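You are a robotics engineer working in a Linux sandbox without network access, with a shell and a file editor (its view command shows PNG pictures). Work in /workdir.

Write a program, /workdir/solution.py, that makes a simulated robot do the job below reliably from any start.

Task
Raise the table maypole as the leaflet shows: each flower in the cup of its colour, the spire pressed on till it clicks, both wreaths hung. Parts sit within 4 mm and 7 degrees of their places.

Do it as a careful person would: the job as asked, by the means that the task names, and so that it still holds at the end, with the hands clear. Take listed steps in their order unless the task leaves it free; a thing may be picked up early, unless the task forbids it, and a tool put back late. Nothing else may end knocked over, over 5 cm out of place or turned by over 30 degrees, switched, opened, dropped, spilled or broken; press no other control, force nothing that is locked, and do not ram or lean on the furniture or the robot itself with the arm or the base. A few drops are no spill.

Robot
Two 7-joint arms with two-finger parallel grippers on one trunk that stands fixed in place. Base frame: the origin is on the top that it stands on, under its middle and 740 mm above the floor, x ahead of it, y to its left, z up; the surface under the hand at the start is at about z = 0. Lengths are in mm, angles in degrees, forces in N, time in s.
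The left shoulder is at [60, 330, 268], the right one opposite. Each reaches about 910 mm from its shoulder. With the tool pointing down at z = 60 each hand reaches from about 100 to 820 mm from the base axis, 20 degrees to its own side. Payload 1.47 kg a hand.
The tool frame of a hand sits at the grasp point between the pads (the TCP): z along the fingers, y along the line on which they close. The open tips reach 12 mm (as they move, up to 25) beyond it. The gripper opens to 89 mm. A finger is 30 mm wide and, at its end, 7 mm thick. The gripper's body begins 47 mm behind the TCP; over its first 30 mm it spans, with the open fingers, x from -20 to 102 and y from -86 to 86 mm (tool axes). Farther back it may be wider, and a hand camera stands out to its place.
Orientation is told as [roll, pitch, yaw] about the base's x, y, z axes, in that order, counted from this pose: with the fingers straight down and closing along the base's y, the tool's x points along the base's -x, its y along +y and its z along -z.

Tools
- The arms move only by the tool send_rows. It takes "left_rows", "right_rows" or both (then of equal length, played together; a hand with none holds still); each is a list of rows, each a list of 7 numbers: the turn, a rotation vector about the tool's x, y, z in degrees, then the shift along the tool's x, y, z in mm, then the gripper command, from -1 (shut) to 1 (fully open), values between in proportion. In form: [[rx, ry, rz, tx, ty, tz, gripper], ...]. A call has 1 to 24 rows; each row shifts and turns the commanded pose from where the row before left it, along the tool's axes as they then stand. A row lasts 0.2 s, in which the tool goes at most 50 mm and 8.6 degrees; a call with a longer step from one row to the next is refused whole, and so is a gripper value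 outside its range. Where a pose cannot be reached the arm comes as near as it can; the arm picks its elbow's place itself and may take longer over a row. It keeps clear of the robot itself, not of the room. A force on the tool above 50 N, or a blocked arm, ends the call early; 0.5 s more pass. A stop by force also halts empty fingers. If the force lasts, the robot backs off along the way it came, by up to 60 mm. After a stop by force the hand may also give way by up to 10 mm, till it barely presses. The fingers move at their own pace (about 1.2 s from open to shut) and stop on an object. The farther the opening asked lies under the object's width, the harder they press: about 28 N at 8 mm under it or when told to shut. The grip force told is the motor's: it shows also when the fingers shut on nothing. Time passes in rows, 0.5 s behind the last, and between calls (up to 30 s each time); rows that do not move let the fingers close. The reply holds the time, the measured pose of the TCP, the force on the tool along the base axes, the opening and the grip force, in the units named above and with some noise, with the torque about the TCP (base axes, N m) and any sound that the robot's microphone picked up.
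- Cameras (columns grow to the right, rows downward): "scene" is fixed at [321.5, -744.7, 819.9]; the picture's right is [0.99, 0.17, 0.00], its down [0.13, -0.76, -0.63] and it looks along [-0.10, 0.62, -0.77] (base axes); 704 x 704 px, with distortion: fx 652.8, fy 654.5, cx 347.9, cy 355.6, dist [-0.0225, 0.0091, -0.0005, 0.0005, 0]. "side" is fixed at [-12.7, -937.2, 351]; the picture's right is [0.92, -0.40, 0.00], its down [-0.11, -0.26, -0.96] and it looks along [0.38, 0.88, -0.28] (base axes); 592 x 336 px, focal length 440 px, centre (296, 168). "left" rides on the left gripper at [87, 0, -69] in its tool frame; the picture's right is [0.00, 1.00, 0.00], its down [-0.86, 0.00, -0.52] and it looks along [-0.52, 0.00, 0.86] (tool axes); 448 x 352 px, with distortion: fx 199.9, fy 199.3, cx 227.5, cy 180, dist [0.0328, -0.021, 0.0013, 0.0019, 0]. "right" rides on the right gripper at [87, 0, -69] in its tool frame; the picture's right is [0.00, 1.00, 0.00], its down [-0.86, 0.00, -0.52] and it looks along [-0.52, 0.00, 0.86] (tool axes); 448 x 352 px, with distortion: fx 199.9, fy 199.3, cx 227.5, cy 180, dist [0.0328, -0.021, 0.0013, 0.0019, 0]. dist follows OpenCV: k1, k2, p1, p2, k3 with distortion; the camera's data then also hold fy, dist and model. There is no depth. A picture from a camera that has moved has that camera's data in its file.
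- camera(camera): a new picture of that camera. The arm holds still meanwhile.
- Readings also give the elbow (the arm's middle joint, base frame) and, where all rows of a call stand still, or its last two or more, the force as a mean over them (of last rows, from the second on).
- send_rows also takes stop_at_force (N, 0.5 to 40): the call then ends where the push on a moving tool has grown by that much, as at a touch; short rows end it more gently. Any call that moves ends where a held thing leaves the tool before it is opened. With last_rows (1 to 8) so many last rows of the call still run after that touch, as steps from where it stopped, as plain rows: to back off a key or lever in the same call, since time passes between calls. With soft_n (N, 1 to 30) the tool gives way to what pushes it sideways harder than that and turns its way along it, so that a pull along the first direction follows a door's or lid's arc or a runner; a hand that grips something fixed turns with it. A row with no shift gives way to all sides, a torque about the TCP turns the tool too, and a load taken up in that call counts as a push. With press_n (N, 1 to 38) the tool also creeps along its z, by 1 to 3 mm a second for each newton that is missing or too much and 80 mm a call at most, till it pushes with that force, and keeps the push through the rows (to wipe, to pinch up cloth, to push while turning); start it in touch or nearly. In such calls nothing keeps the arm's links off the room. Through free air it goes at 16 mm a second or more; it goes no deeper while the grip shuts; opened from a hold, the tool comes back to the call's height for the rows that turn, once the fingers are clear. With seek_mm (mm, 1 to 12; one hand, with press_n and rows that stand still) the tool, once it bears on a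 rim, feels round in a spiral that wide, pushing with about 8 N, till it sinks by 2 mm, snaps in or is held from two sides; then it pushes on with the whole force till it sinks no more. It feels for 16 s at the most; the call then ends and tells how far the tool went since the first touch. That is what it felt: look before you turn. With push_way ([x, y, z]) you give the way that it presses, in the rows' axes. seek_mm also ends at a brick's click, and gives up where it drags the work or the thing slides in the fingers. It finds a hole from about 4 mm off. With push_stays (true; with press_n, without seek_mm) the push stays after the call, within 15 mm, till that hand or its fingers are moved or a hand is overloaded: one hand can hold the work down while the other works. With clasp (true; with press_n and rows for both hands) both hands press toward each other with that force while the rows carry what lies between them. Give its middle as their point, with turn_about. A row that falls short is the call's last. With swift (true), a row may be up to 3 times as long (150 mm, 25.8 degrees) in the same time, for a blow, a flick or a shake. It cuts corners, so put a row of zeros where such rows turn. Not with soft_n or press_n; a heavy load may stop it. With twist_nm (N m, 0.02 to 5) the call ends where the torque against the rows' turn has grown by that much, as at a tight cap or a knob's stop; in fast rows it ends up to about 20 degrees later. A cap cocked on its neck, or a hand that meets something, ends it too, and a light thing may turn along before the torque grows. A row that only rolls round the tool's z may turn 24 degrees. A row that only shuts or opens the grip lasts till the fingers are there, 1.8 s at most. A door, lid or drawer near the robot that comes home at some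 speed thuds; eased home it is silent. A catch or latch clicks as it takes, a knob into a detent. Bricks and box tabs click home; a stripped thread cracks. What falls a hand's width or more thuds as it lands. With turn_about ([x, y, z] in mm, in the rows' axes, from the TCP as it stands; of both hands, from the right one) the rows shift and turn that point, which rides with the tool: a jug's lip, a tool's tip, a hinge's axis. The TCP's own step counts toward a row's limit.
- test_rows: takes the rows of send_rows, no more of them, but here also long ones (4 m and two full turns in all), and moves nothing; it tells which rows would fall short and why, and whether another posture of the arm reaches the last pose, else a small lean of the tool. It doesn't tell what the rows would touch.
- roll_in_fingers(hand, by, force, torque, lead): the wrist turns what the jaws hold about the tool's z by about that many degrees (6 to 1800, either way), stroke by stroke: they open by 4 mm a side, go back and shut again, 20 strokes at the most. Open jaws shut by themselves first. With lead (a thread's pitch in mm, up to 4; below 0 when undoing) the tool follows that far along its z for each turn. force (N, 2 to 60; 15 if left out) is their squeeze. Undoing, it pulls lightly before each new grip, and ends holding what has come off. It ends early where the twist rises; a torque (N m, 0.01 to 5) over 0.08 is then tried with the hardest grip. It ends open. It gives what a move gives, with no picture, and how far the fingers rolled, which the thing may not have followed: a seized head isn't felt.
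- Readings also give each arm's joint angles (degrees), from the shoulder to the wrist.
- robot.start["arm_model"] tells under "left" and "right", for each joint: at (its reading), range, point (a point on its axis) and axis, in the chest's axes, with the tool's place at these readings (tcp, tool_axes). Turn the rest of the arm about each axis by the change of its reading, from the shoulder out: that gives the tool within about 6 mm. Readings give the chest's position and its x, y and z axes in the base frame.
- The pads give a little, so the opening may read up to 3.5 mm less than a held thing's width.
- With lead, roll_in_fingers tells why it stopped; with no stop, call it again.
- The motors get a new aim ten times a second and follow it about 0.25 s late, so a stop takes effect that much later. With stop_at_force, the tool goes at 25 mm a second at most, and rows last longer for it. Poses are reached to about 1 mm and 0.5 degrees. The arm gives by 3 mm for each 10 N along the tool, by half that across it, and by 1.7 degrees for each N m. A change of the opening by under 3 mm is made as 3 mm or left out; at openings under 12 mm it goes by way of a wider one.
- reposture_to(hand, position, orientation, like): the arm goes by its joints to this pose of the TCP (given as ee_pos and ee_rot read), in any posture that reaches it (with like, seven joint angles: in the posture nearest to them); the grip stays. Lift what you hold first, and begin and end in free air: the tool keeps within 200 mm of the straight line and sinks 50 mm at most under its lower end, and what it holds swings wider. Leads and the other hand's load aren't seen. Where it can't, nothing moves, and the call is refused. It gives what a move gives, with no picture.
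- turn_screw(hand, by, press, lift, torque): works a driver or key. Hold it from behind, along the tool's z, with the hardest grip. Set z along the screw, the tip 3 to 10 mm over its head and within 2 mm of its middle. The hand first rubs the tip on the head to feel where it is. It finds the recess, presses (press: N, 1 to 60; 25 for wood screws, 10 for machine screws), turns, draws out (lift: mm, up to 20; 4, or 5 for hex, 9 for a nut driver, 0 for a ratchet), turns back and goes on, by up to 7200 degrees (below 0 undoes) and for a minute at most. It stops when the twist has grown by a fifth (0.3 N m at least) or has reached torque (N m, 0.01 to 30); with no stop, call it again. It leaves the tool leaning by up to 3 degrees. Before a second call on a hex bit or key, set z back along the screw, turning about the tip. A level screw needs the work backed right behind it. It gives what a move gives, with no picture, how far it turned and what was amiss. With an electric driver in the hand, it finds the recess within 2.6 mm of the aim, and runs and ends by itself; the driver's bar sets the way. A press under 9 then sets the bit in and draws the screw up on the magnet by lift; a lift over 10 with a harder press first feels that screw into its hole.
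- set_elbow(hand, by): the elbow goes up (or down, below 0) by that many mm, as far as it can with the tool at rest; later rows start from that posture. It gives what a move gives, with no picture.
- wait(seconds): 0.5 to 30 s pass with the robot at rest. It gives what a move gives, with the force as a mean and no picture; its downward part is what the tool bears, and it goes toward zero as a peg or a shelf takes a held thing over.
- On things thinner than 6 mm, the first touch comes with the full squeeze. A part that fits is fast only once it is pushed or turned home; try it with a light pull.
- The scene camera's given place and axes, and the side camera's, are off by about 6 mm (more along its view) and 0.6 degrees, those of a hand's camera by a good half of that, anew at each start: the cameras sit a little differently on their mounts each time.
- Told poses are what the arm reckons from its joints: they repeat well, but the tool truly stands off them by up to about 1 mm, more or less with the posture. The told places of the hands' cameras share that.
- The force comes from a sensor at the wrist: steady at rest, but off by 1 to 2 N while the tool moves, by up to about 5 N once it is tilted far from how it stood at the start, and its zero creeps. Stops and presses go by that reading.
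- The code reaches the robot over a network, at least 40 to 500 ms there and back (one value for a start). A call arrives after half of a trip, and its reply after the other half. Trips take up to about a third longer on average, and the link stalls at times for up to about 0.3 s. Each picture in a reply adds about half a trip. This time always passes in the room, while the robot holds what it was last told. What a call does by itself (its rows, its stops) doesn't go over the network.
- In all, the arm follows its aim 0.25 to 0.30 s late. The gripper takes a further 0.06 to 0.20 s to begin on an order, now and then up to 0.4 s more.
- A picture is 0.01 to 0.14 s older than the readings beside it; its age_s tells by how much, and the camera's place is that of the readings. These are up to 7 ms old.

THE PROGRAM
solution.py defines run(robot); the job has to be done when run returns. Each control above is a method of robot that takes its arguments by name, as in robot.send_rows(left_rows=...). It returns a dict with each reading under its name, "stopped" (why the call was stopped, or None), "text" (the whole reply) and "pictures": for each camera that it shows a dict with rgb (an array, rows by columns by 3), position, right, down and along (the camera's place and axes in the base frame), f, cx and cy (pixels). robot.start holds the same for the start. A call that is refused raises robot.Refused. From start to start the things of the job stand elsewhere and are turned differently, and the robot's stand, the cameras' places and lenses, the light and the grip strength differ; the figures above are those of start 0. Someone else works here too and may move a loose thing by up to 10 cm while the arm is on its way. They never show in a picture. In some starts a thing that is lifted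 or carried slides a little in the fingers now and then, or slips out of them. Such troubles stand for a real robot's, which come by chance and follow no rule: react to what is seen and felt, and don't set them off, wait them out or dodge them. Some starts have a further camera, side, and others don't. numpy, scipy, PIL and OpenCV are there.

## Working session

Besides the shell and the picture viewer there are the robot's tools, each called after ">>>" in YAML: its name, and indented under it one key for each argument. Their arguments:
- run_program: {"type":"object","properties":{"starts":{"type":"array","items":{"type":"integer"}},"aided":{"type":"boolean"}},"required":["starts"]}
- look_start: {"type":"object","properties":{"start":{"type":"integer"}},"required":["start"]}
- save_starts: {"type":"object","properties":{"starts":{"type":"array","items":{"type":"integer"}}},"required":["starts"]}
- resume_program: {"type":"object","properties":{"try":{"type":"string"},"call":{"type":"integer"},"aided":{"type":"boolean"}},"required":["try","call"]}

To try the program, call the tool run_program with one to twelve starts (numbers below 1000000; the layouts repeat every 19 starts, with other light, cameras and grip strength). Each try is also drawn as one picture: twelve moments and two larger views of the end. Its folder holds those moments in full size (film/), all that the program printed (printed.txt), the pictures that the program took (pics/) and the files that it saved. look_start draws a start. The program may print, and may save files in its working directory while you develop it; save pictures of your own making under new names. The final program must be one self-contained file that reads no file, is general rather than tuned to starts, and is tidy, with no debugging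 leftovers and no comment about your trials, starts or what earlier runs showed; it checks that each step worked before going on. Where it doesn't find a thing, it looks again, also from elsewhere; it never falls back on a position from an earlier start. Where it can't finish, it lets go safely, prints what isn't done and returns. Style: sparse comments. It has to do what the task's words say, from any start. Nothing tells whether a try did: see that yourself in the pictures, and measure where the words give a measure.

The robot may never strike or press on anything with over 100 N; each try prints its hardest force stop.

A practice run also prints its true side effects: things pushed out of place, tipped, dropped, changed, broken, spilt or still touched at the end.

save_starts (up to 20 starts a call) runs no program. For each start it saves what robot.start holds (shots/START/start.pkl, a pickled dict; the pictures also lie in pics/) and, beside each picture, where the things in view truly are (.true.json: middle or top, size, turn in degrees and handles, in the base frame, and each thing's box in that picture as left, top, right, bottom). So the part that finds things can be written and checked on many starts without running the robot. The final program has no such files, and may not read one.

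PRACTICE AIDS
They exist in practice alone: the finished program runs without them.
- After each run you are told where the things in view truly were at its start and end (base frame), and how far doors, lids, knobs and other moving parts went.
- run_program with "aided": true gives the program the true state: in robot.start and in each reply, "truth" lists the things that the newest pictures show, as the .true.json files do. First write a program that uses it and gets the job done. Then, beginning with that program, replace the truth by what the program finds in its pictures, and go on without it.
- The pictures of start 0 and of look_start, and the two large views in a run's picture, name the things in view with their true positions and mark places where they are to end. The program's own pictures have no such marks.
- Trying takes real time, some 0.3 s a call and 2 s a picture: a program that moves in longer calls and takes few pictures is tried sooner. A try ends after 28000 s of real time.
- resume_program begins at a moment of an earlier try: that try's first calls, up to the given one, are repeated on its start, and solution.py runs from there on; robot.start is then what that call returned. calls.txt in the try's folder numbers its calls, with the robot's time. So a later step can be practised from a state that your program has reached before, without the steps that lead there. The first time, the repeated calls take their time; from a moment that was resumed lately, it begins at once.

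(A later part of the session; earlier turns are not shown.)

>>> run_program:
  starts: [0,1,2,3,4,5,6,8,9,10]
  aided: true

```text
start 0: the program ran to its end; ended at 975 s after 693 calls; force stops 0; side effects: none; picture: runs/019_start0/film.png
truly, at the start (base frame, mm): maypole foot middle [313.0, -76.0, 22.0], turned 79.0 degrees; white wooden flower middle [472.0, 136.0, 32.0], turned 175.0 degrees; blue wooden flower middle [259.0, 147.0, 32.0], turned -122.0 degrees; yellow wooden flower middle [322.0, 152.0, 32.0], turned -62.0 degrees; red wooden flower middle [211.0, 353.0, 9.0], turned 8.0 degrees; purple wooden flower middle [368.0, 129.0, 32.0], turned -93.0 degrees; orange wooden flower middle [477.0, 211.0, 32.0], turned 131.0 degrees; pink wooden flower middle [200.0, 85.0, 32.0], turned 28.0 degrees; maypole mast middle [226.0, -418.0, 25.0], turned -180.0 degrees; crossbar middle [295.0, -415.0, 45.0], turned -90.0 degrees; wooden wreath middle [385.0, -360.0, 37.0], turned -90.0 degrees; wooden wreath middle [385.0, -470.0, 37.0], turned -90.0 degrees; maypole spire middle [332.0, 312.0, 18.0], turned 94.0 degrees; maypole leaflet middle [596.0, -115.0, 133.0], turned -90.0 degrees; flower board middle [340.0, 185.0, 12.0], turned -90.0 degrees; pole board middle [340.0, -415.0, 27.0], turned -90.0 degrees
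truly, at the end (base frame, mm): maypole foot middle [313.0, -76.0, 22.0], turned 79.0 degrees; white wooden flower middle [370.0, -87.0, 44.0], turned 139.0 degrees; blue wooden flower middle [358.0, -38.0, 44.0], turned -161.0 degrees; yellow wooden flower middle [312.0, -18.0, 44.0], turned -101.0 degrees; purple wooden flower middle [257.0, -90.0, 44.0], turned -101.0 degrees; orange wooden flower middle [290.0, -129.0, 44.0], turned 79.0 degrees; pink wooden flower middle [340.0, -127.0, 44.0], turned 79.0 degrees; maypole mast middle [313.0, -76.0, 124.0], turned 79.0 degrees; crossbar middle [314.0, -76.0, 187.0], turned 79.0 degrees; wooden wreath middle [298.0, -153.0, 147.0], turned -101.0 degrees; wooden wreath middle [329.0, 2.0, 147.0], turned -101.0 degrees; maypole spire middle [313.0, -76.0, 253.0], turned 56.0 degrees; pole board middle [340.0, -415.0, 27.0], turned -90.0 degrees; flower board middle [340.0, 185.0, 12.0], turned -90.0 degrees
truly, parts that move: left sixth garden window turns from 0 (shut) to 70 (open) degrees: 0 at the start, 0 to 0 on the way, 0 at the end; right fifth garden window turns from 0 (shut) to 70 (open) degrees: 0 at the start, 0 to 0 on the way, 0 at the end; cake box left side turns from 90 (shut) to 0 (open) degrees: 0 at the start, 0 to 0 on the way, 0 at the end; cake box left front ear turns from 90 (shut) to 0 (open) degrees: -0 at the start, -0 to -0 on the way, -0 at the end
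The maypole stands.

start 1: the program ran to its end; ended at 1789 s after 1161 calls; force stops 0; side effects: none; picture: runs/019_start1/film.png
truly, at the start (base frame, mm): maypole foot middle [319.0, -155.0, 22.0], turned 172.0 degrees; white wooden flower middle [410.0, 138.0, 32.0], turned -31.0 degrees; blue wooden flower middle [289.0, 114.0, 32.0], turned -85.0 degrees; yellow wooden flower middle [223.0, 99.0, 32.0], turned 10.0 degrees; red wooden flower middle [162.0, -25.0, 23.0], turned 5.0 degrees; purple wooden flower middle [274.0, 55.0, 32.0], turned 167.0 degrees; orange wooden flower middle [314.0, 196.0, 32.0], turned 103.0 degrees; pink wooden flower middle [7.0, 227.0, 23.0], turned 132.0 degrees; maypole mast middle [176.0, -468.0, 25.0], turned -180.0 degrees; crossbar middle [245.0, -465.0, 45.0], turned -90.0 degrees; wooden wreath middle [335.0, -410.0, 37.0], turned -90.0 degrees; wooden wreath middle [335.0, -520.0, 37.0], turned -90.0 degrees; maypole spire middle [254.0, 272.0, 19.0], turned -160.0 degrees; maypole leaflet middle [546.0, -165.0, 133.0], turned -90.0 degrees; flower board middle [290.0, 135.0, 12.0], turned -90.0 degrees; left sixth garden window middle [780.0, -369.0, 229.0], turned to 0.0 degrees (shut 0.0, open 70.0)
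truly, at the end (base frame, mm): maypole foot middle [319.0, -155.0, 22.0], turned 172.0 degrees; white wooden flower middle [328.0, -99.0, 44.0], turned -69.0 degrees; blue wooden flower middle [279.0, -113.0, 44.0], turned -68.0 degrees; yellow wooden flower middle [261.0, -160.0, 44.0], turned 51.0 degrees; red wooden flower middle [287.0, -203.0, 44.0], turned -68.0 degrees; purple wooden flower middle [337.0, -211.0, 44.0], turned 112.0 degrees; orange wooden flower middle [373.0, -176.0, 44.0], turned 51.0 degrees; pink wooden flower middle [369.0, -126.0, 44.0], turned -9.0 degrees; maypole mast middle [319.0, -156.0, 124.0], turned 172.0 degrees; crossbar middle [320.0, -155.0, 187.0], turned 172.0 degrees; wooden wreath middle [335.0, -410.0, 37.0], turned -90.0 degrees; wooden wreath middle [335.0, -520.0, 37.0], turned -90.0 degrees; maypole spire middle [255.0, 272.0, 19.0], turned -160.0 degrees; pole board middle [290.0, -465.0, 27.0], turned -90.0 degrees; left sixth garden window middle [780.0, -369.0, 229.0], turned to 0.0 degrees (shut 0.0, open 70.0); maypole leaflet middle [546.0, -165.0, 133.0], turned -90.0 degrees
truly, parts that move: left sixth garden window turns from 0 (shut) to 70 (open) degrees: 0 at the start, 0 to 0 on the way, 0 at the end; right fifth garden window turns from 0 (shut) to 70 (open) degrees: 0 at the start, 0 to 0 on the way, 0 at the end; cake box left back ear turns from 90 (shut) to 0 (open) degrees: 0 at the start, 0 to 0 on the way, 0 at the end; cake box front wall turns from 90 (shut) to 0 (open) degrees: -0 at the start, -0 to -0 on the way, -0 at the end; cake box inner wall turns from 90 (shut) to 0 (open) degrees: -0 at the start, -0 to -0 on the way, -0 at the end; cake box lid turns from 90 (shut) to 0 (open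) degrees: 0 at the start, 0 to 0 on the way, 0 at the end; cake box back wall turns from 90 (shut) to 0 (open) degrees: -0 at the start, -0 to -0 on the way, -0 at the end; cake box left side turns from 90 (shut) to 0 (open) degrees: 0 at the start, 0 to 0 on the way, 0 at the end
the fingers met something on the way to the spire
the fingers met something on the way to the spire
the fingers met something on the way to the spire
the fingers met something on the way to the spire
the fingers met something on the way to the spire
the fingers met something on the way to the spire
the fingers met something on the way to the spire
the fingers met something on the way to the spire
the fingers met something on the way to the spire
the fingers met something on the way to the spire
the fingers met something on the way to the spire
the fingers met something on the way to the spire
the fingers met something on the way to the spire
the fingers met something on the way to the spire
the fingers met something on the way to the spire
the fingers met something on the way to the spire
Not done: spire, wreath, wreath, the spire's click

start 2: the program ran to its end; ended at 2471 s after 2000 calls; force stops 0; side effects: none; picture: runs/019_start2/film.png
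truly, at the start (base frame, mm): maypole foot middle [290.0, -124.0, 22.0], turned -68.0 degrees; white wooden flower middle [434.0, 206.0, 32.0], turned -132.0 degrees; blue wooden flower middle [363.0, 112.0, 32.0], turned -105.0 degrees; yellow wooden flower middle [336.0, 172.0, 32.0], turned 30.0 degrees; red wooden flower middle [130.0, 128.0, 23.0], turned 53.0 degrees; purple wooden flower middle [362.0, 65.0, 32.0], turned 158.0 degrees; orange wooden flower middle [387.0, 237.0, 32.0], turned -178.0 degrees; pink wooden flower middle [226.0, 60.0, 32.0], turned 64.0 degrees; maypole mast middle [231.0, -427.0, 25.0], turned 179.0 degrees; crossbar middle [300.0, -425.0, 45.0], turned -91.0 degrees; wooden wreath middle [391.0, -372.0, 37.0], turned -91.0 degrees; wooden wreath middle [389.0, -482.0, 37.0], turned -91.0 degrees; maypole spire middle [349.0, 324.0, 15.0], turned 138.0 degrees; flower board middle [355.0, 174.0, 12.0], turned -91.0 degrees; maypole leaflet middle [606.0, -131.0, 133.0], turned -91.0 degrees; right fifth garden window middle [830.0, 268.0, 229.0], turned to 0.0 degrees (shut 0.0, open 70.0)
truly, at the end (base frame, mm): maypole foot middle [309.0, -111.0, 22.0], turned -79.0 degrees; white wooden flower middle [252.0, -122.0, 44.0], turned 162.0 degrees; blue wooden flower middle [282.0, -162.0, 44.0], turned 160.0 degrees; yellow wooden flower middle [332.0, -164.0, 44.0], turned -78.0 degrees; red wooden flower middle [365.0, -126.0, 44.0], turned -19.0 degrees; purple wooden flower middle [355.0, -76.0, 44.0], turned 162.0 degrees; orange wooden flower middle [312.0, -53.0, 44.0], turned 46.0 degrees; pink wooden flower middle [265.0, -74.0, 44.0], turned 101.0 degrees; maypole mast middle [314.0, -115.0, 124.0], turned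 102.0 degrees; crossbar middle [318.0, -117.0, 187.0], turned 105.0 degrees; wooden wreath middle [288.0, -23.0, 19.0], turned 178.0 degrees; wooden wreath middle [389.0, -261.0, 11.0], turned 102.0 degrees; maypole spire middle [322.0, -120.0, 253.0], turned 48.0 degrees; pole board middle [345.0, -426.0, 27.0], turned -91.0 degrees
truly, parts that move: right fifth garden window turns from 0 (shut) to 70 (open) degrees: 0 at the start, 0 to 0 on the way, 0 at the end; left sixth garden window turns from 0 (shut) to 70 (open) degrees: 0 at the start, 0 to 0 on the way, 0 at the end
the wreath would not go in
the wreath would not go in
the wreath did not stay
the wreath did not stay
the mast was not found
the mast was not found
the mast was not found
the mast was not found
the mast was not found
the mast was not found
the mast was not found
the mast was not found
the mast was not found
the mast was not found
the mast was not found
the mast was not found
Not done: orange flower, mast, crossbar, spire, wreath, wreath

start 3: the program ran to its end; ended at 395 s after 310 calls; force stops 0; side effects: mp purple is still touched; picture: runs/019_start3/film.png
truly, at the start (base frame, mm): maypole foot middle [405.0, -171.0, 22.0], turned -160.0 degrees; white wooden flower middle [443.0, 60.0, 32.0], turned 26.0 degrees; blue wooden flower middle [331.0, 84.0, 32.0], turned -110.0 degrees; yellow wooden flower middle [386.0, 32.0, 32.0], turned 87.0 degrees; red wooden flower middle [59.0, 91.0, 23.0], turned -158.0 degrees; purple wooden flower middle [396.0, 106.0, 32.0], turned 18.0 degrees; orange wooden flower middle [352.0, 283.0, 23.0], turned -141.0 degrees; pink wooden flower middle [77.0, 9.0, 23.0], turned 92.0 degrees; maypole mast middle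 [284.0, -467.0, 25.0], turned 179.0 degrees; crossbar middle [354.0, -466.0, 45.0], turned -91.0 degrees; wooden wreath middle [445.0, -413.0, 37.0], turned -91.0 degrees; wooden wreath middle [442.0, -523.0, 37.0], turned -91.0 degrees; maypole spire middle [519.0, 95.0, 19.0], turned 50.0 degrees; flower board middle [411.0, 133.0, 12.0], turned -91.0 degrees; maypole leaflet middle [661.0, -172.0, 133.0], turned -91.0 degrees; pole board middle [398.0, -467.0, 27.0], turned -91.0 degrees
truly, at the end (base frame, mm): maypole foot middle [405.0, -171.0, 22.0], turned -160.0 degrees; white wooden flower middle [385.0, -117.0, 44.0], turned 20.0 degrees; blue wooden flower middle [351.0, -153.0, 44.0], turned -101.0 degrees; yellow wooden flower middle [357.0, -203.0, 44.0], turned 80.0 degrees; red wooden flower middle [130.0, 69.0, 23.0], turned -60.0 degrees; purple wooden flower middle [395.0, 106.0, 87.0], turned 18.0 degrees; orange wooden flower middle [352.0, 283.0, 23.0], turned -141.0 degrees; pink wooden flower middle [77.0, 9.0, 23.0], turned 92.0 degrees; maypole mast middle [284.0, -467.0, 25.0], turned 179.0 degrees; crossbar middle [354.0, -466.0, 45.0], turned -91.0 degrees; wooden wreath middle [445.0, -413.0, 37.0], turned -91.0 degrees; wooden wreath middle [442.0, -523.0, 37.0], turned -91.0 degrees; maypole spire middle [519.0, 95.0, 19.0], turned 50.0 degrees; flower board middle [411.0, 133.0, 12.0], turned -91.0 degrees; pole board middle [398.0, -467.0, 27.0], turned -91.0 degrees; maypole leaflet middle [661.0, -172.0, 133.0], turned -91.0 degrees
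truly, parts that move: left sixth garden window turns from 0 (shut) to 70 (open) degrees: 0 at the start, 0 to 0 on the way, 0 at the end
the red flower was not found
the purple flower would not go in
no place to lay the purple flower down
no place to lay the purple flower down
no place to lay the purple flower down
no place to lay the purple flower down
no place to lay the purple flower down
no place to lay the purple flower down
no place to lay the purple flower down
no place to lay the purple flower down
no place to lay the purple flower down
no place to lay the purple flower down
no place to lay the purple flower down
no place to lay the purple flower down
no place to lay the purple flower down
no place to lay the purple flower down
Not done: red flower, purple flower, orange flower, pink flower, mast, crossbar, spire, wreath, wreath, the spire's click

start 4: the program ran to its end; ended at 930 s after 600 calls; force stops 0; side effects: none; picture: runs/019_start4/film.png
truly, at the start (base frame, mm): maypole foot middle [278.0, -9.0, 22.0], turned -119.0 degrees; white wooden flower middle [407.0, 376.0, 32.0], turned 146.0 degrees; blue wooden flower middle [237.0, 241.0, 32.0], turned -90.0 degrees; yellow wooden flower middle [350.0, 221.0, 32.0], turned 83.0 degrees; red wooden flower middle [148.0, 231.0, 23.0], turned -175.0 degrees; purple wooden flower middle [325.0, 161.0, 32.0], turned -95.0 degrees; orange wooden flower middle [496.0, 227.0, 32.0], turned -82.0 degrees; pink wooden flower middle [166.0, 382.0, 23.0], turned 124.0 degrees; maypole mast middle [238.0, -332.0, 25.0], turned -180.0 degrees; crossbar middle [307.0, -329.0, 45.0], turned -90.0 degrees; wooden wreath middle [396.0, -273.0, 37.0], turned -90.0 degrees; wooden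 wreath middle [397.0, -383.0, 37.0], turned -90.0 degrees; maypole spire middle [473.0, 289.0, 19.0], turned 5.0 degrees; flower board middle [347.0, 271.0, 12.0], turned -90.0 degrees; maypole leaflet middle [606.0, -26.0, 133.0], turned -90.0 degrees; pole board middle [352.0, -329.0, 27.0], turned -89.0 degrees
truly, at the end (base frame, mm): maypole foot middle [278.0, -9.0, 22.0], turned -119.0 degrees; white wooden flower middle [227.0, 19.0, 44.0], turned 61.0 degrees; blue wooden flower middle [224.0, -31.0, 44.0], turned -119.0 degrees; yellow wooden flower middle [262.0, -65.0, 44.0], turned 0.0 degrees; red wooden flower middle [311.0, -56.0, 44.0], turned -120.0 degrees; purple wooden flower middle [336.0, -13.0, 44.0], turned -119.0 degrees; orange wooden flower middle [317.0, 34.0, 44.0], turned -119.0 degrees; pink wooden flower middle [268.0, 48.0, 44.0], turned 61.0 degrees; maypole mast middle [278.0, -9.0, 124.0], turned -119.0 degrees; crossbar middle [279.0, -9.0, 187.0], turned -119.0 degrees; wooden wreath middle [317.0, 60.0, 147.0], turned -118.0 degrees; wooden wreath middle [241.0, -80.0, 147.0], turned -119.0 degrees; maypole spire middle [278.0, -9.0, 253.0], turned 39.0 degrees; pole board middle [352.0, -329.0, 27.0], turned -89.0 degrees; flower board middle [347.0, 271.0, 12.0], turned -90.0 degrees
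truly, parts that move: left sixth garden window turns from 0 (shut) to 70 (open) degrees: 0 at the start, 0 to 0 on the way, 0 at the end; right fifth garden window turns from 0 (shut) to 70 (open) degrees: 0 at the start, 0 to 0 on the way, 0 at the end
The maypole stands.

start 5: the program ran to its end; ended at 1084 s after 782 calls; force stops 0; side effects: none; picture: runs/019_start5/film.png
truly, at the start (base frame, mm): maypole foot middle [303.0, -106.0, 22.0], turned 109.0 degrees; white wooden flower middle [388.0, 353.0, 10.0], turned -2.0 degrees; blue wooden flower middle [379.0, 83.0, 32.0], turned 134.0 degrees; yellow wooden flower middle [331.0, 69.0, 32.0], turned 94.0 degrees; red wooden flower middle [203.0, 168.0, 9.0], turned -65.0 degrees; purple wooden flower middle [376.0, 133.0, 32.0], turned -101.0 degrees; orange wooden flower middle [460.0, 279.0, 32.0], turned -45.0 degrees; pink wooden flower middle [219.0, 258.0, 23.0], turned -95.0 degrees; maypole mast middle [276.0, -418.0, 25.0], turned -180.0 degrees; crossbar middle [345.0, -415.0, 45.0], turned -90.0 degrees; wooden wreath middle [435.0, -360.0, 37.0], turned -90.0 degrees; wooden wreath middle [435.0, -470.0, 37.0], turned -90.0 degrees; maypole spire middle [405.0, 211.0, 19.0], turned 149.0 degrees; flower board middle [390.0, 185.0, 12.0], turned -90.0 degrees; maypole leaflet middle [646.0, -115.0, 133.0], turned -90.0 degrees; pole board middle [390.0, -415.0, 27.0], turned -90.0 degrees
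truly, at the end (base frame, mm): maypole foot middle [303.0, -106.0, 22.0], turned 109.0 degrees; white wooden flower middle [358.0, -87.0, 44.0], turned -70.0 degrees; blue wooden flower middle [322.0, -51.0, 44.0], turned 49.0 degrees; yellow wooden flower middle [272.0, -57.0, 44.0], turned 50.0 degrees; red wooden flower middle [245.0, -100.0, 44.0], turned -72.0 degrees; purple wooden flower middle [261.0, -147.0, 44.0], turned 169.0 degrees; orange wooden flower middle [309.0, -163.0, 44.0], turned -131.0 degrees; pink wooden flower middle [352.0, -137.0, 44.0], turned -11.0 degrees; maypole mast middle [303.0, -106.0, 124.0], turned 109.0 degrees; crossbar middle [303.0, -106.0, 187.0], turned 109.0 degrees; wooden wreath middle [328.0, -183.0, 147.0], turned -73.0 degrees; wooden wreath middle [278.0, -30.0, 147.0], turned -72.0 degrees; maypole spire middle [303.0, -106.0, 253.0], turned 105.0 degrees; pole board middle [387.0, -413.0, 27.0], turned -90.0 degrees; flower board middle [390.0, 185.0, 12.0], turned -90.0 degrees
truly, parts that move: right fifth garden window turns from 0 (shut) to 70 (open) degrees: 0 at the start, 0 to 0 on the way, 0 at the end; cake box left side turns from 90 (shut) to 0 (open) degrees: 0 at the start, 0 to 0 on the way, 0 at the end; left sixth garden window turns from 0 (shut) to 70 (open) degrees: 0 at the start, 0 to 0 on the way, 0 at the end
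The maypole stands.

start 6: the program ran to its end; ended at 2139 s after 1794 calls; force stops 0; side effects: none; picture: runs/019_start6/film.png
truly, at the start (base frame, mm): maypole foot middle [391.0, -67.0, 22.0], turned 172.0 degrees; white wooden flower middle [413.0, 281.0, 32.0], turned -171.0 degrees; blue wooden flower middle [321.0, 242.0, 32.0], turned 5.0 degrees; yellow wooden flower middle [416.0, 154.0, 32.0], turned -80.0 degrees; red wooden flower middle [273.0, 210.0, 32.0], turned -99.0 degrees; purple wooden flower middle [301.0, 115.0, 32.0], turned 27.0 degrees; orange wooden flower middle [466.0, 195.0, 32.0], turned 24.0 degrees; pink wooden flower middle [156.0, 142.0, 23.0], turned 155.0 degrees; maypole mast middle [286.0, -359.0, 25.0], turned 179.0 degrees; crossbar middle [355.0, -357.0, 45.0], turned -91.0 degrees; wooden wreath middle [446.0, -304.0, 37.0], turned -91.0 degrees; wooden wreath middle [444.0, -414.0, 37.0], turned -91.0 degrees; maypole spire middle [521.0, 297.0, 19.0], turned 29.0 degrees; maypole leaflet middle [662.0, -64.0, 133.0], turned -91.0 degrees; pole board middle [400.0, -358.0, 27.0], turned -91.0 degrees; flower board middle [412.0, 242.0, 12.0], turned -91.0 degrees
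truly, at the end (base frame, mm): maypole foot middle [391.0, -67.0, 22.0], turned 172.0 degrees; white wooden flower middle [399.0, -11.0, 44.0], turned 169.0 degrees; blue wooden flower middle [351.0, -24.0, 44.0], turned -68.0 degrees; yellow wooden flower middle [333.0, -71.0, 44.0], turned 171.0 degrees; red wooden flower middle [359.0, -115.0, 44.0], turned -68.0 degrees; purple wooden flower middle [409.0, -122.0, 44.0], turned -8.0 degrees; orange wooden flower middle [445.0, -88.0, 44.0], turned -8.0 degrees; pink wooden flower middle [441.0, -38.0, 44.0], turned 111.0 degrees; maypole mast middle [395.0, -72.0, 124.0], turned -8.0 degrees; crossbar middle [398.0, -76.0, 187.0], turned 173.0 degrees; wooden wreath middle [473.0, -83.0, 141.0], turned -6.0 degrees; wooden wreath middle [444.0, -414.0, 38.0], turned -91.0 degrees; maypole spire middle [401.0, -80.0, 253.0], turned 45.0 degrees; pole board middle [400.0, -358.0, 27.0], turned -91.0 degrees; flower board middle [412.0, 242.0, 12.0], turned -91.0 degrees
truly, parts that move: right fifth garden window turns from 0 (shut) to 70 (open) degrees: 0 at the start, 0 to 0 on the way, 0 at the end; left sixth garden window turns from 0 (shut) to 70 (open) degrees: 0 at the start, 0 to 0 on the way, 0 at the end; cake box left back ear turns from 90 (shut) to 0 (open) degrees: 0 at the start, 0 to 0 on the way, 0 at the end
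the yellow flower slipped from the fingers
the spire slipped from the fingers
the wreath did not stay
the mast was not found
the mast was not found
the mast was not found
the mast was not found
the mast was not found
the mast was not found
the mast was not found
the mast was not found
the mast was not found
the mast was not found
the mast was not found
the mast was not found
the mast was not found
Not done: mast, crossbar, spire, wreath, wreath

start 8: the program ran to its end; ended at 1310 s after 924 calls; force stops 0; side effects: none; picture: runs/019_start8/film.png
truly, at the start (base frame, mm): maypole foot middle [359.0, -167.0, 22.0], turned 139.0 degrees; white wooden flower middle [500.0, 93.0, 32.0], turned -157.0 degrees; blue wooden flower middle [397.0, 67.0, 32.0], turned -73.0 degrees; yellow wooden flower middle [333.0, 74.0, 32.0], turned 82.0 degrees; red wooden flower middle [239.0, 276.0, 32.0], turned -117.0 degrees; purple wooden flower middle [297.0, 134.0, 32.0], turned 121.0 degrees; orange wooden flower middle [430.0, 210.0, 32.0], turned 21.0 degrees; pink wooden flower middle [307.0, 0.0, 32.0], turned -24.0 degrees; maypole mast middle [276.0, -468.0, 25.0], turned -180.0 degrees; crossbar middle [345.0, -465.0, 45.0], turned -90.0 degrees; wooden wreath middle [435.0, -410.0, 37.0], turned -90.0 degrees; wooden wreath middle [435.0, -520.0, 37.0], turned -90.0 degrees; maypole spire middle [405.0, 267.0, 19.0], turned 168.0 degrees; flower board middle [390.0, 135.0, 12.0], turned -90.0 degrees; maypole leaflet middle [646.0, -165.0, 133.0], turned -90.0 degrees
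truly, at the end (base frame, mm): maypole foot middle [359.0, -167.0, 22.0], turned 139.0 degrees; white wooden flower middle [397.0, -123.0, 44.0], turned 139.0 degrees; blue wooden flower middle [348.0, -110.0, 44.0], turned -101.0 degrees; yellow wooden flower middle [307.0, -140.0, 44.0], turned 139.0 degrees; red wooden flower middle [306.0, -190.0, 44.0], turned 19.0 degrees; purple wooden flower middle [344.0, -223.0, 44.0], turned 80.0 degrees; orange wooden flower middle [394.0, -213.0, 44.0], turned -101.0 degrees; pink wooden flower middle [417.0, -169.0, 44.0], turned -161.0 degrees; maypole mast middle [359.0, -167.0, 124.0], turned 139.0 degrees; crossbar middle [359.0, -167.0, 187.0], turned 140.0 degrees; wooden wreath middle [418.0, -218.0, 147.0], turned -41.0 degrees; wooden wreath middle [299.0, -116.0, 147.0], turned -40.0 degrees; maypole spire middle [359.0, -167.0, 253.0], turned 92.0 degrees; pole board middle [390.0, -465.0, 27.0], turned -90.0 degrees
truly, parts that move: left sixth garden window turns from 0 (shut) to 70 (open) degrees: 0 at the start, 0 to 0 on the way, 0 at the end; right fifth garden window turns from 0 (shut) to 70 (open) degrees: 0 at the start, 0 to 0 on the way, 0 at the end; cake box left back ear turns from 90 (shut) to 0 (open) degrees: 0 at the start, 0 to 0 on the way, 0 at the end; cake box front wall turns from 90 (shut) to 0 (open) degrees: -0 at the start, -0 to -0 on the way, -0 at the end; cake box inner wall turns from 90 (shut) to 0 (open) degrees: -0 at the start, -0 to -0 on the way, -0 at the end; cake box left side turns from 90 (shut) to 0 (open) degrees: 0 at the start, 0 to 0 on the way, 0 at the end
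the pink flower slipped from the fingers
no way to take the pink flower
The maypole stands.

start 9: the program ran to its end; ended at 958 s after 640 calls; force stops 0; side effects: none; picture: runs/019_start9/film.png
truly, at the start (base frame, mm): maypole foot middle [338.0, -62.0, 22.0], turned -92.0 degrees; white wooden flower middle [501.0, 303.0, 32.0], turned -79.0 degrees; blue wooden flower middle [411.0, 168.0, 32.0], turned -38.0 degrees; yellow wooden flower middle [403.0, 112.0, 32.0], turned -157.0 degrees; red wooden flower middle [272.0, 376.0, 32.0], turned 14.0 degrees; purple wooden flower middle [308.0, 209.0, 32.0], turned 170.0 degrees; orange wooden flower middle [490.0, 189.0, 32.0], turned -112.0 degrees; pink wooden flower middle [189.0, 249.0, 23.0], turned 141.0 degrees; maypole mast middle [276.0, -368.0, 25.0], turned -180.0 degrees; crossbar middle [345.0, -365.0, 45.0], turned -90.0 degrees; wooden wreath middle [435.0, -310.0, 37.0], turned -90.0 degrees; wooden wreath middle [435.0, -420.0, 37.0], turned -90.0 degrees; maypole spire middle [410.0, 388.0, 15.0], turned 88.0 degrees; maypole leaflet middle [646.0, -65.0, 133.0], turned -90.0 degrees; flower board middle [390.0, 235.0, 12.0], turned -90.0 degrees; pole board middle [390.0, -365.0, 27.0], turned -90.0 degrees
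truly, at the end (base frame, mm): maypole foot middle [338.0, -62.0, 22.0], turned -92.0 degrees; white wooden flower middle [280.0, -59.0, 44.0], turned -152.0 degrees; blue wooden flower middle [300.0, -105.0, 44.0], turned -32.0 degrees; yellow wooden flower middle [349.0, -119.0, 44.0], turned 148.0 degrees; red wooden flower middle [389.0, -89.0, 44.0], turned 28.0 degrees; purple wooden flower middle [391.0, -39.0, 44.0], turned 148.0 degrees; orange wooden flower middle [353.0, -5.0, 44.0], turned 148.0 degrees; pink wooden flower middle [303.0, -16.0, 44.0], turned 149.0 degrees; maypole mast middle [338.0, -62.0, 124.0], turned -92.0 degrees; crossbar middle [339.0, -62.0, 187.0], turned -92.0 degrees; wooden wreath middle [342.0, 17.0, 147.0], turned -92.0 degrees; wooden wreath middle [335.0, -140.0, 147.0], turned -93.0 degrees; maypole spire middle [338.0, -62.0, 253.0], turned 28.0 degrees; pole board middle [388.0, -363.0, 27.0], turned -90.0 degrees; flower board middle [390.0, 235.0, 12.0], turned -90.0 degrees
truly, parts that move: right fifth garden window turns from 0 (shut) to 70 (open) degrees: 0 at the start, 0 to 0 on the way, 0 at the end; cake box front wall turns from 90 (shut) to 0 (open) degrees: -0 at the start, -0 to -0 on the way, -0 at the end; cake box inner wall turns from 90 (shut) to 0 (open) degrees: -0 at the start, -0 to -0 on the way, -0 at the end; cake box left side turns from 90 (shut) to 0 (open) degrees: 0 at the start, 0 to 0 on the way, 0 at the end; cake box back wall turns from 90 (shut) to 0 (open) degrees: -0 at the start, -0 to -0 on the way, -0 at the end; left sixth garden window turns from 0 (shut) to 70 (open) degrees: 0 at the start, 0 to 0 on the way, 0 at the end
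The maypole stands.

start 10: the program ran to its end; ended at 198 s after 160 calls; force stops 0; side effects: mp white is still touched; picture: runs/019_start10/film.png
truly, at the start (base frame, mm): maypole foot middle [412.0, -136.0, 22.0], turned -73.0 degrees; white wooden flower middle [423.0, 271.0, 32.0], turned -2.0 degrees; blue wooden flower middle [326.0, 170.0, 32.0], turned -41.0 degrees; yellow wooden flower middle [343.0, 60.0, 32.0], turned -74.0 degrees; red wooden flower middle [256.0, 327.0, 32.0], turned -88.0 degrees; purple wooden flower middle [280.0, 95.0, 32.0], turned -90.0 degrees; orange wooden flower middle [491.0, 335.0, 23.0], turned 144.0 degrees; pink wooden flower middle [334.0, 275.0, 32.0], turned -17.0 degrees; maypole mast middle [276.0, -418.0, 25.0], turned -180.0 degrees; crossbar middle [345.0, -415.0, 45.0], turned -90.0 degrees; wooden wreath middle [435.0, -360.0, 37.0], turned -90.0 degrees; wooden wreath middle [435.0, -470.0, 37.0], turned -90.0 degrees; maypole spire middle [533.0, 217.0, 18.0], turned 15.0 degrees; maypole leaflet middle [646.0, -115.0, 133.0], turned -90.0 degrees; flower board middle [390.0, 185.0, 12.0], turned -90.0 degrees; pole board middle [390.0, -415.0, 27.0], turned -90.0 degrees
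truly, at the end (base frame, mm): maypole foot middle [412.0, -136.0, 22.0], turned -73.0 degrees; white wooden flower middle [423.0, 270.0, 86.0], turned -2.0 degrees; blue wooden flower middle [326.0, 170.0, 32.0], turned -41.0 degrees; yellow wooden flower middle [343.0, 60.0, 32.0], turned -74.0 degrees; red wooden flower middle [256.0, 327.0, 32.0], turned -88.0 degrees; purple wooden flower middle [280.0, 95.0, 32.0], turned -90.0 degrees; orange wooden flower middle [491.0, 335.0, 23.0], turned 144.0 degrees; pink wooden flower middle [334.0, 275.0, 32.0], turned -17.0 degrees; maypole mast middle [276.0, -418.0, 25.0], turned -180.0 degrees; crossbar middle [345.0, -415.0, 45.0], turned -90.0 degrees; wooden wreath middle [435.0, -360.0, 37.0], turned -90.0 degrees; wooden wreath middle [435.0, -470.0, 37.0], turned -90.0 degrees; maypole spire middle [532.0, 219.0, 18.0], turned 75.0 degrees; flower board middle [390.0, 185.0, 12.0], turned -90.0 degrees; pole board middle [390.0, -415.0, 27.0], turned -90.0 degrees; maypole leaflet middle [646.0, -115.0, 133.0], turned -90.0 degrees
truly, parts that move: left sixth garden window turns from 0 (shut) to 70 (open) degrees: 0 at the start, 0 to 0 on the way, 0 at the end; right fifth garden window turns from 0 (shut) to 70 (open) degrees: 0 at the start, 0 to 0 on the way, 0 at the end
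the white flower would not go in
no place to lay the white flower down
no place to lay the white flower down
no place to lay the white flower down
no place to lay the white flower down
no place to lay the white flower down
no place to lay the white flower down
no place to lay the white flower down
no place to lay the white flower down
no place to lay the white flower down
no place to lay the white flower down
no place to lay the white flower down
no place to lay the white flower down
no place to lay the white flower down
no place to lay the white flower down
no place to lay the white flower down
Not done: white flower, blue flower, yellow flower, red flower, purple flower, orange flower, pink flower, mast, crossbar, spire, wreath, wreath, the spire's click
```

```bash
cd /workdir && ls && ls runs | tail -20 && wc -l src/* && cat lg.sh
```

```text
build.py
calib.py
d1.txt
d2.txt
dd.sh
dev.py
dry.py
dry2.py
e1.py
e2.py
e3.py
e4.py
e5.py
e6.py
ed.py
kin0.py
lg.sh
lib.py
mont.py
pics
replay.py
runs
shots
solution.py
src
start0
t1.py
t10.py
t11.py
t12.py
t13.py
t14.py
t15.py
t16.py
t17.py
t18.py
t19.py
t2.py
t20.py
t3.py
t4.py
t5.py
t6.py
t7.py
t8.py
t9.py
tools_truth.py
v
vis.py
014_start16
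014_start20
014_start32
014_start41
014_start5
015_start7
016_start7
017_start7
018_start4
018_start7
019_start0
019_start1
019_start10
019_start2
019_start3
019_start4
019_start5
019_start6
019_start8
019_start9
   201 src/10_geometry.py
    84 src/20_kit.py
   405 src/30_motion.py
   273 src/40_sight.py
   243 src/50_parts.py
   253 src/60_scene.py
   342 src/70_job.py
    98 src/90_mech.py
    76 src/91_wreath.py
    45 src/92_data.py
    73 src/95_log.py
    40 src/base0.py
  2133 total
#!/bin/bash
# usage: lg.sh RUN [pattern]
for d in runs/$1*; do echo "== $d $(tail -1 $d/log.txt | cut -c1-18)"; grep -E "${2:-TROUBLE|REVIEW|TRUED|LAID|heard|stopped|Error|False \[[0-9]+,|no look|retrace}" $d/log.txt | cut -c1-${3:-260}; done
```

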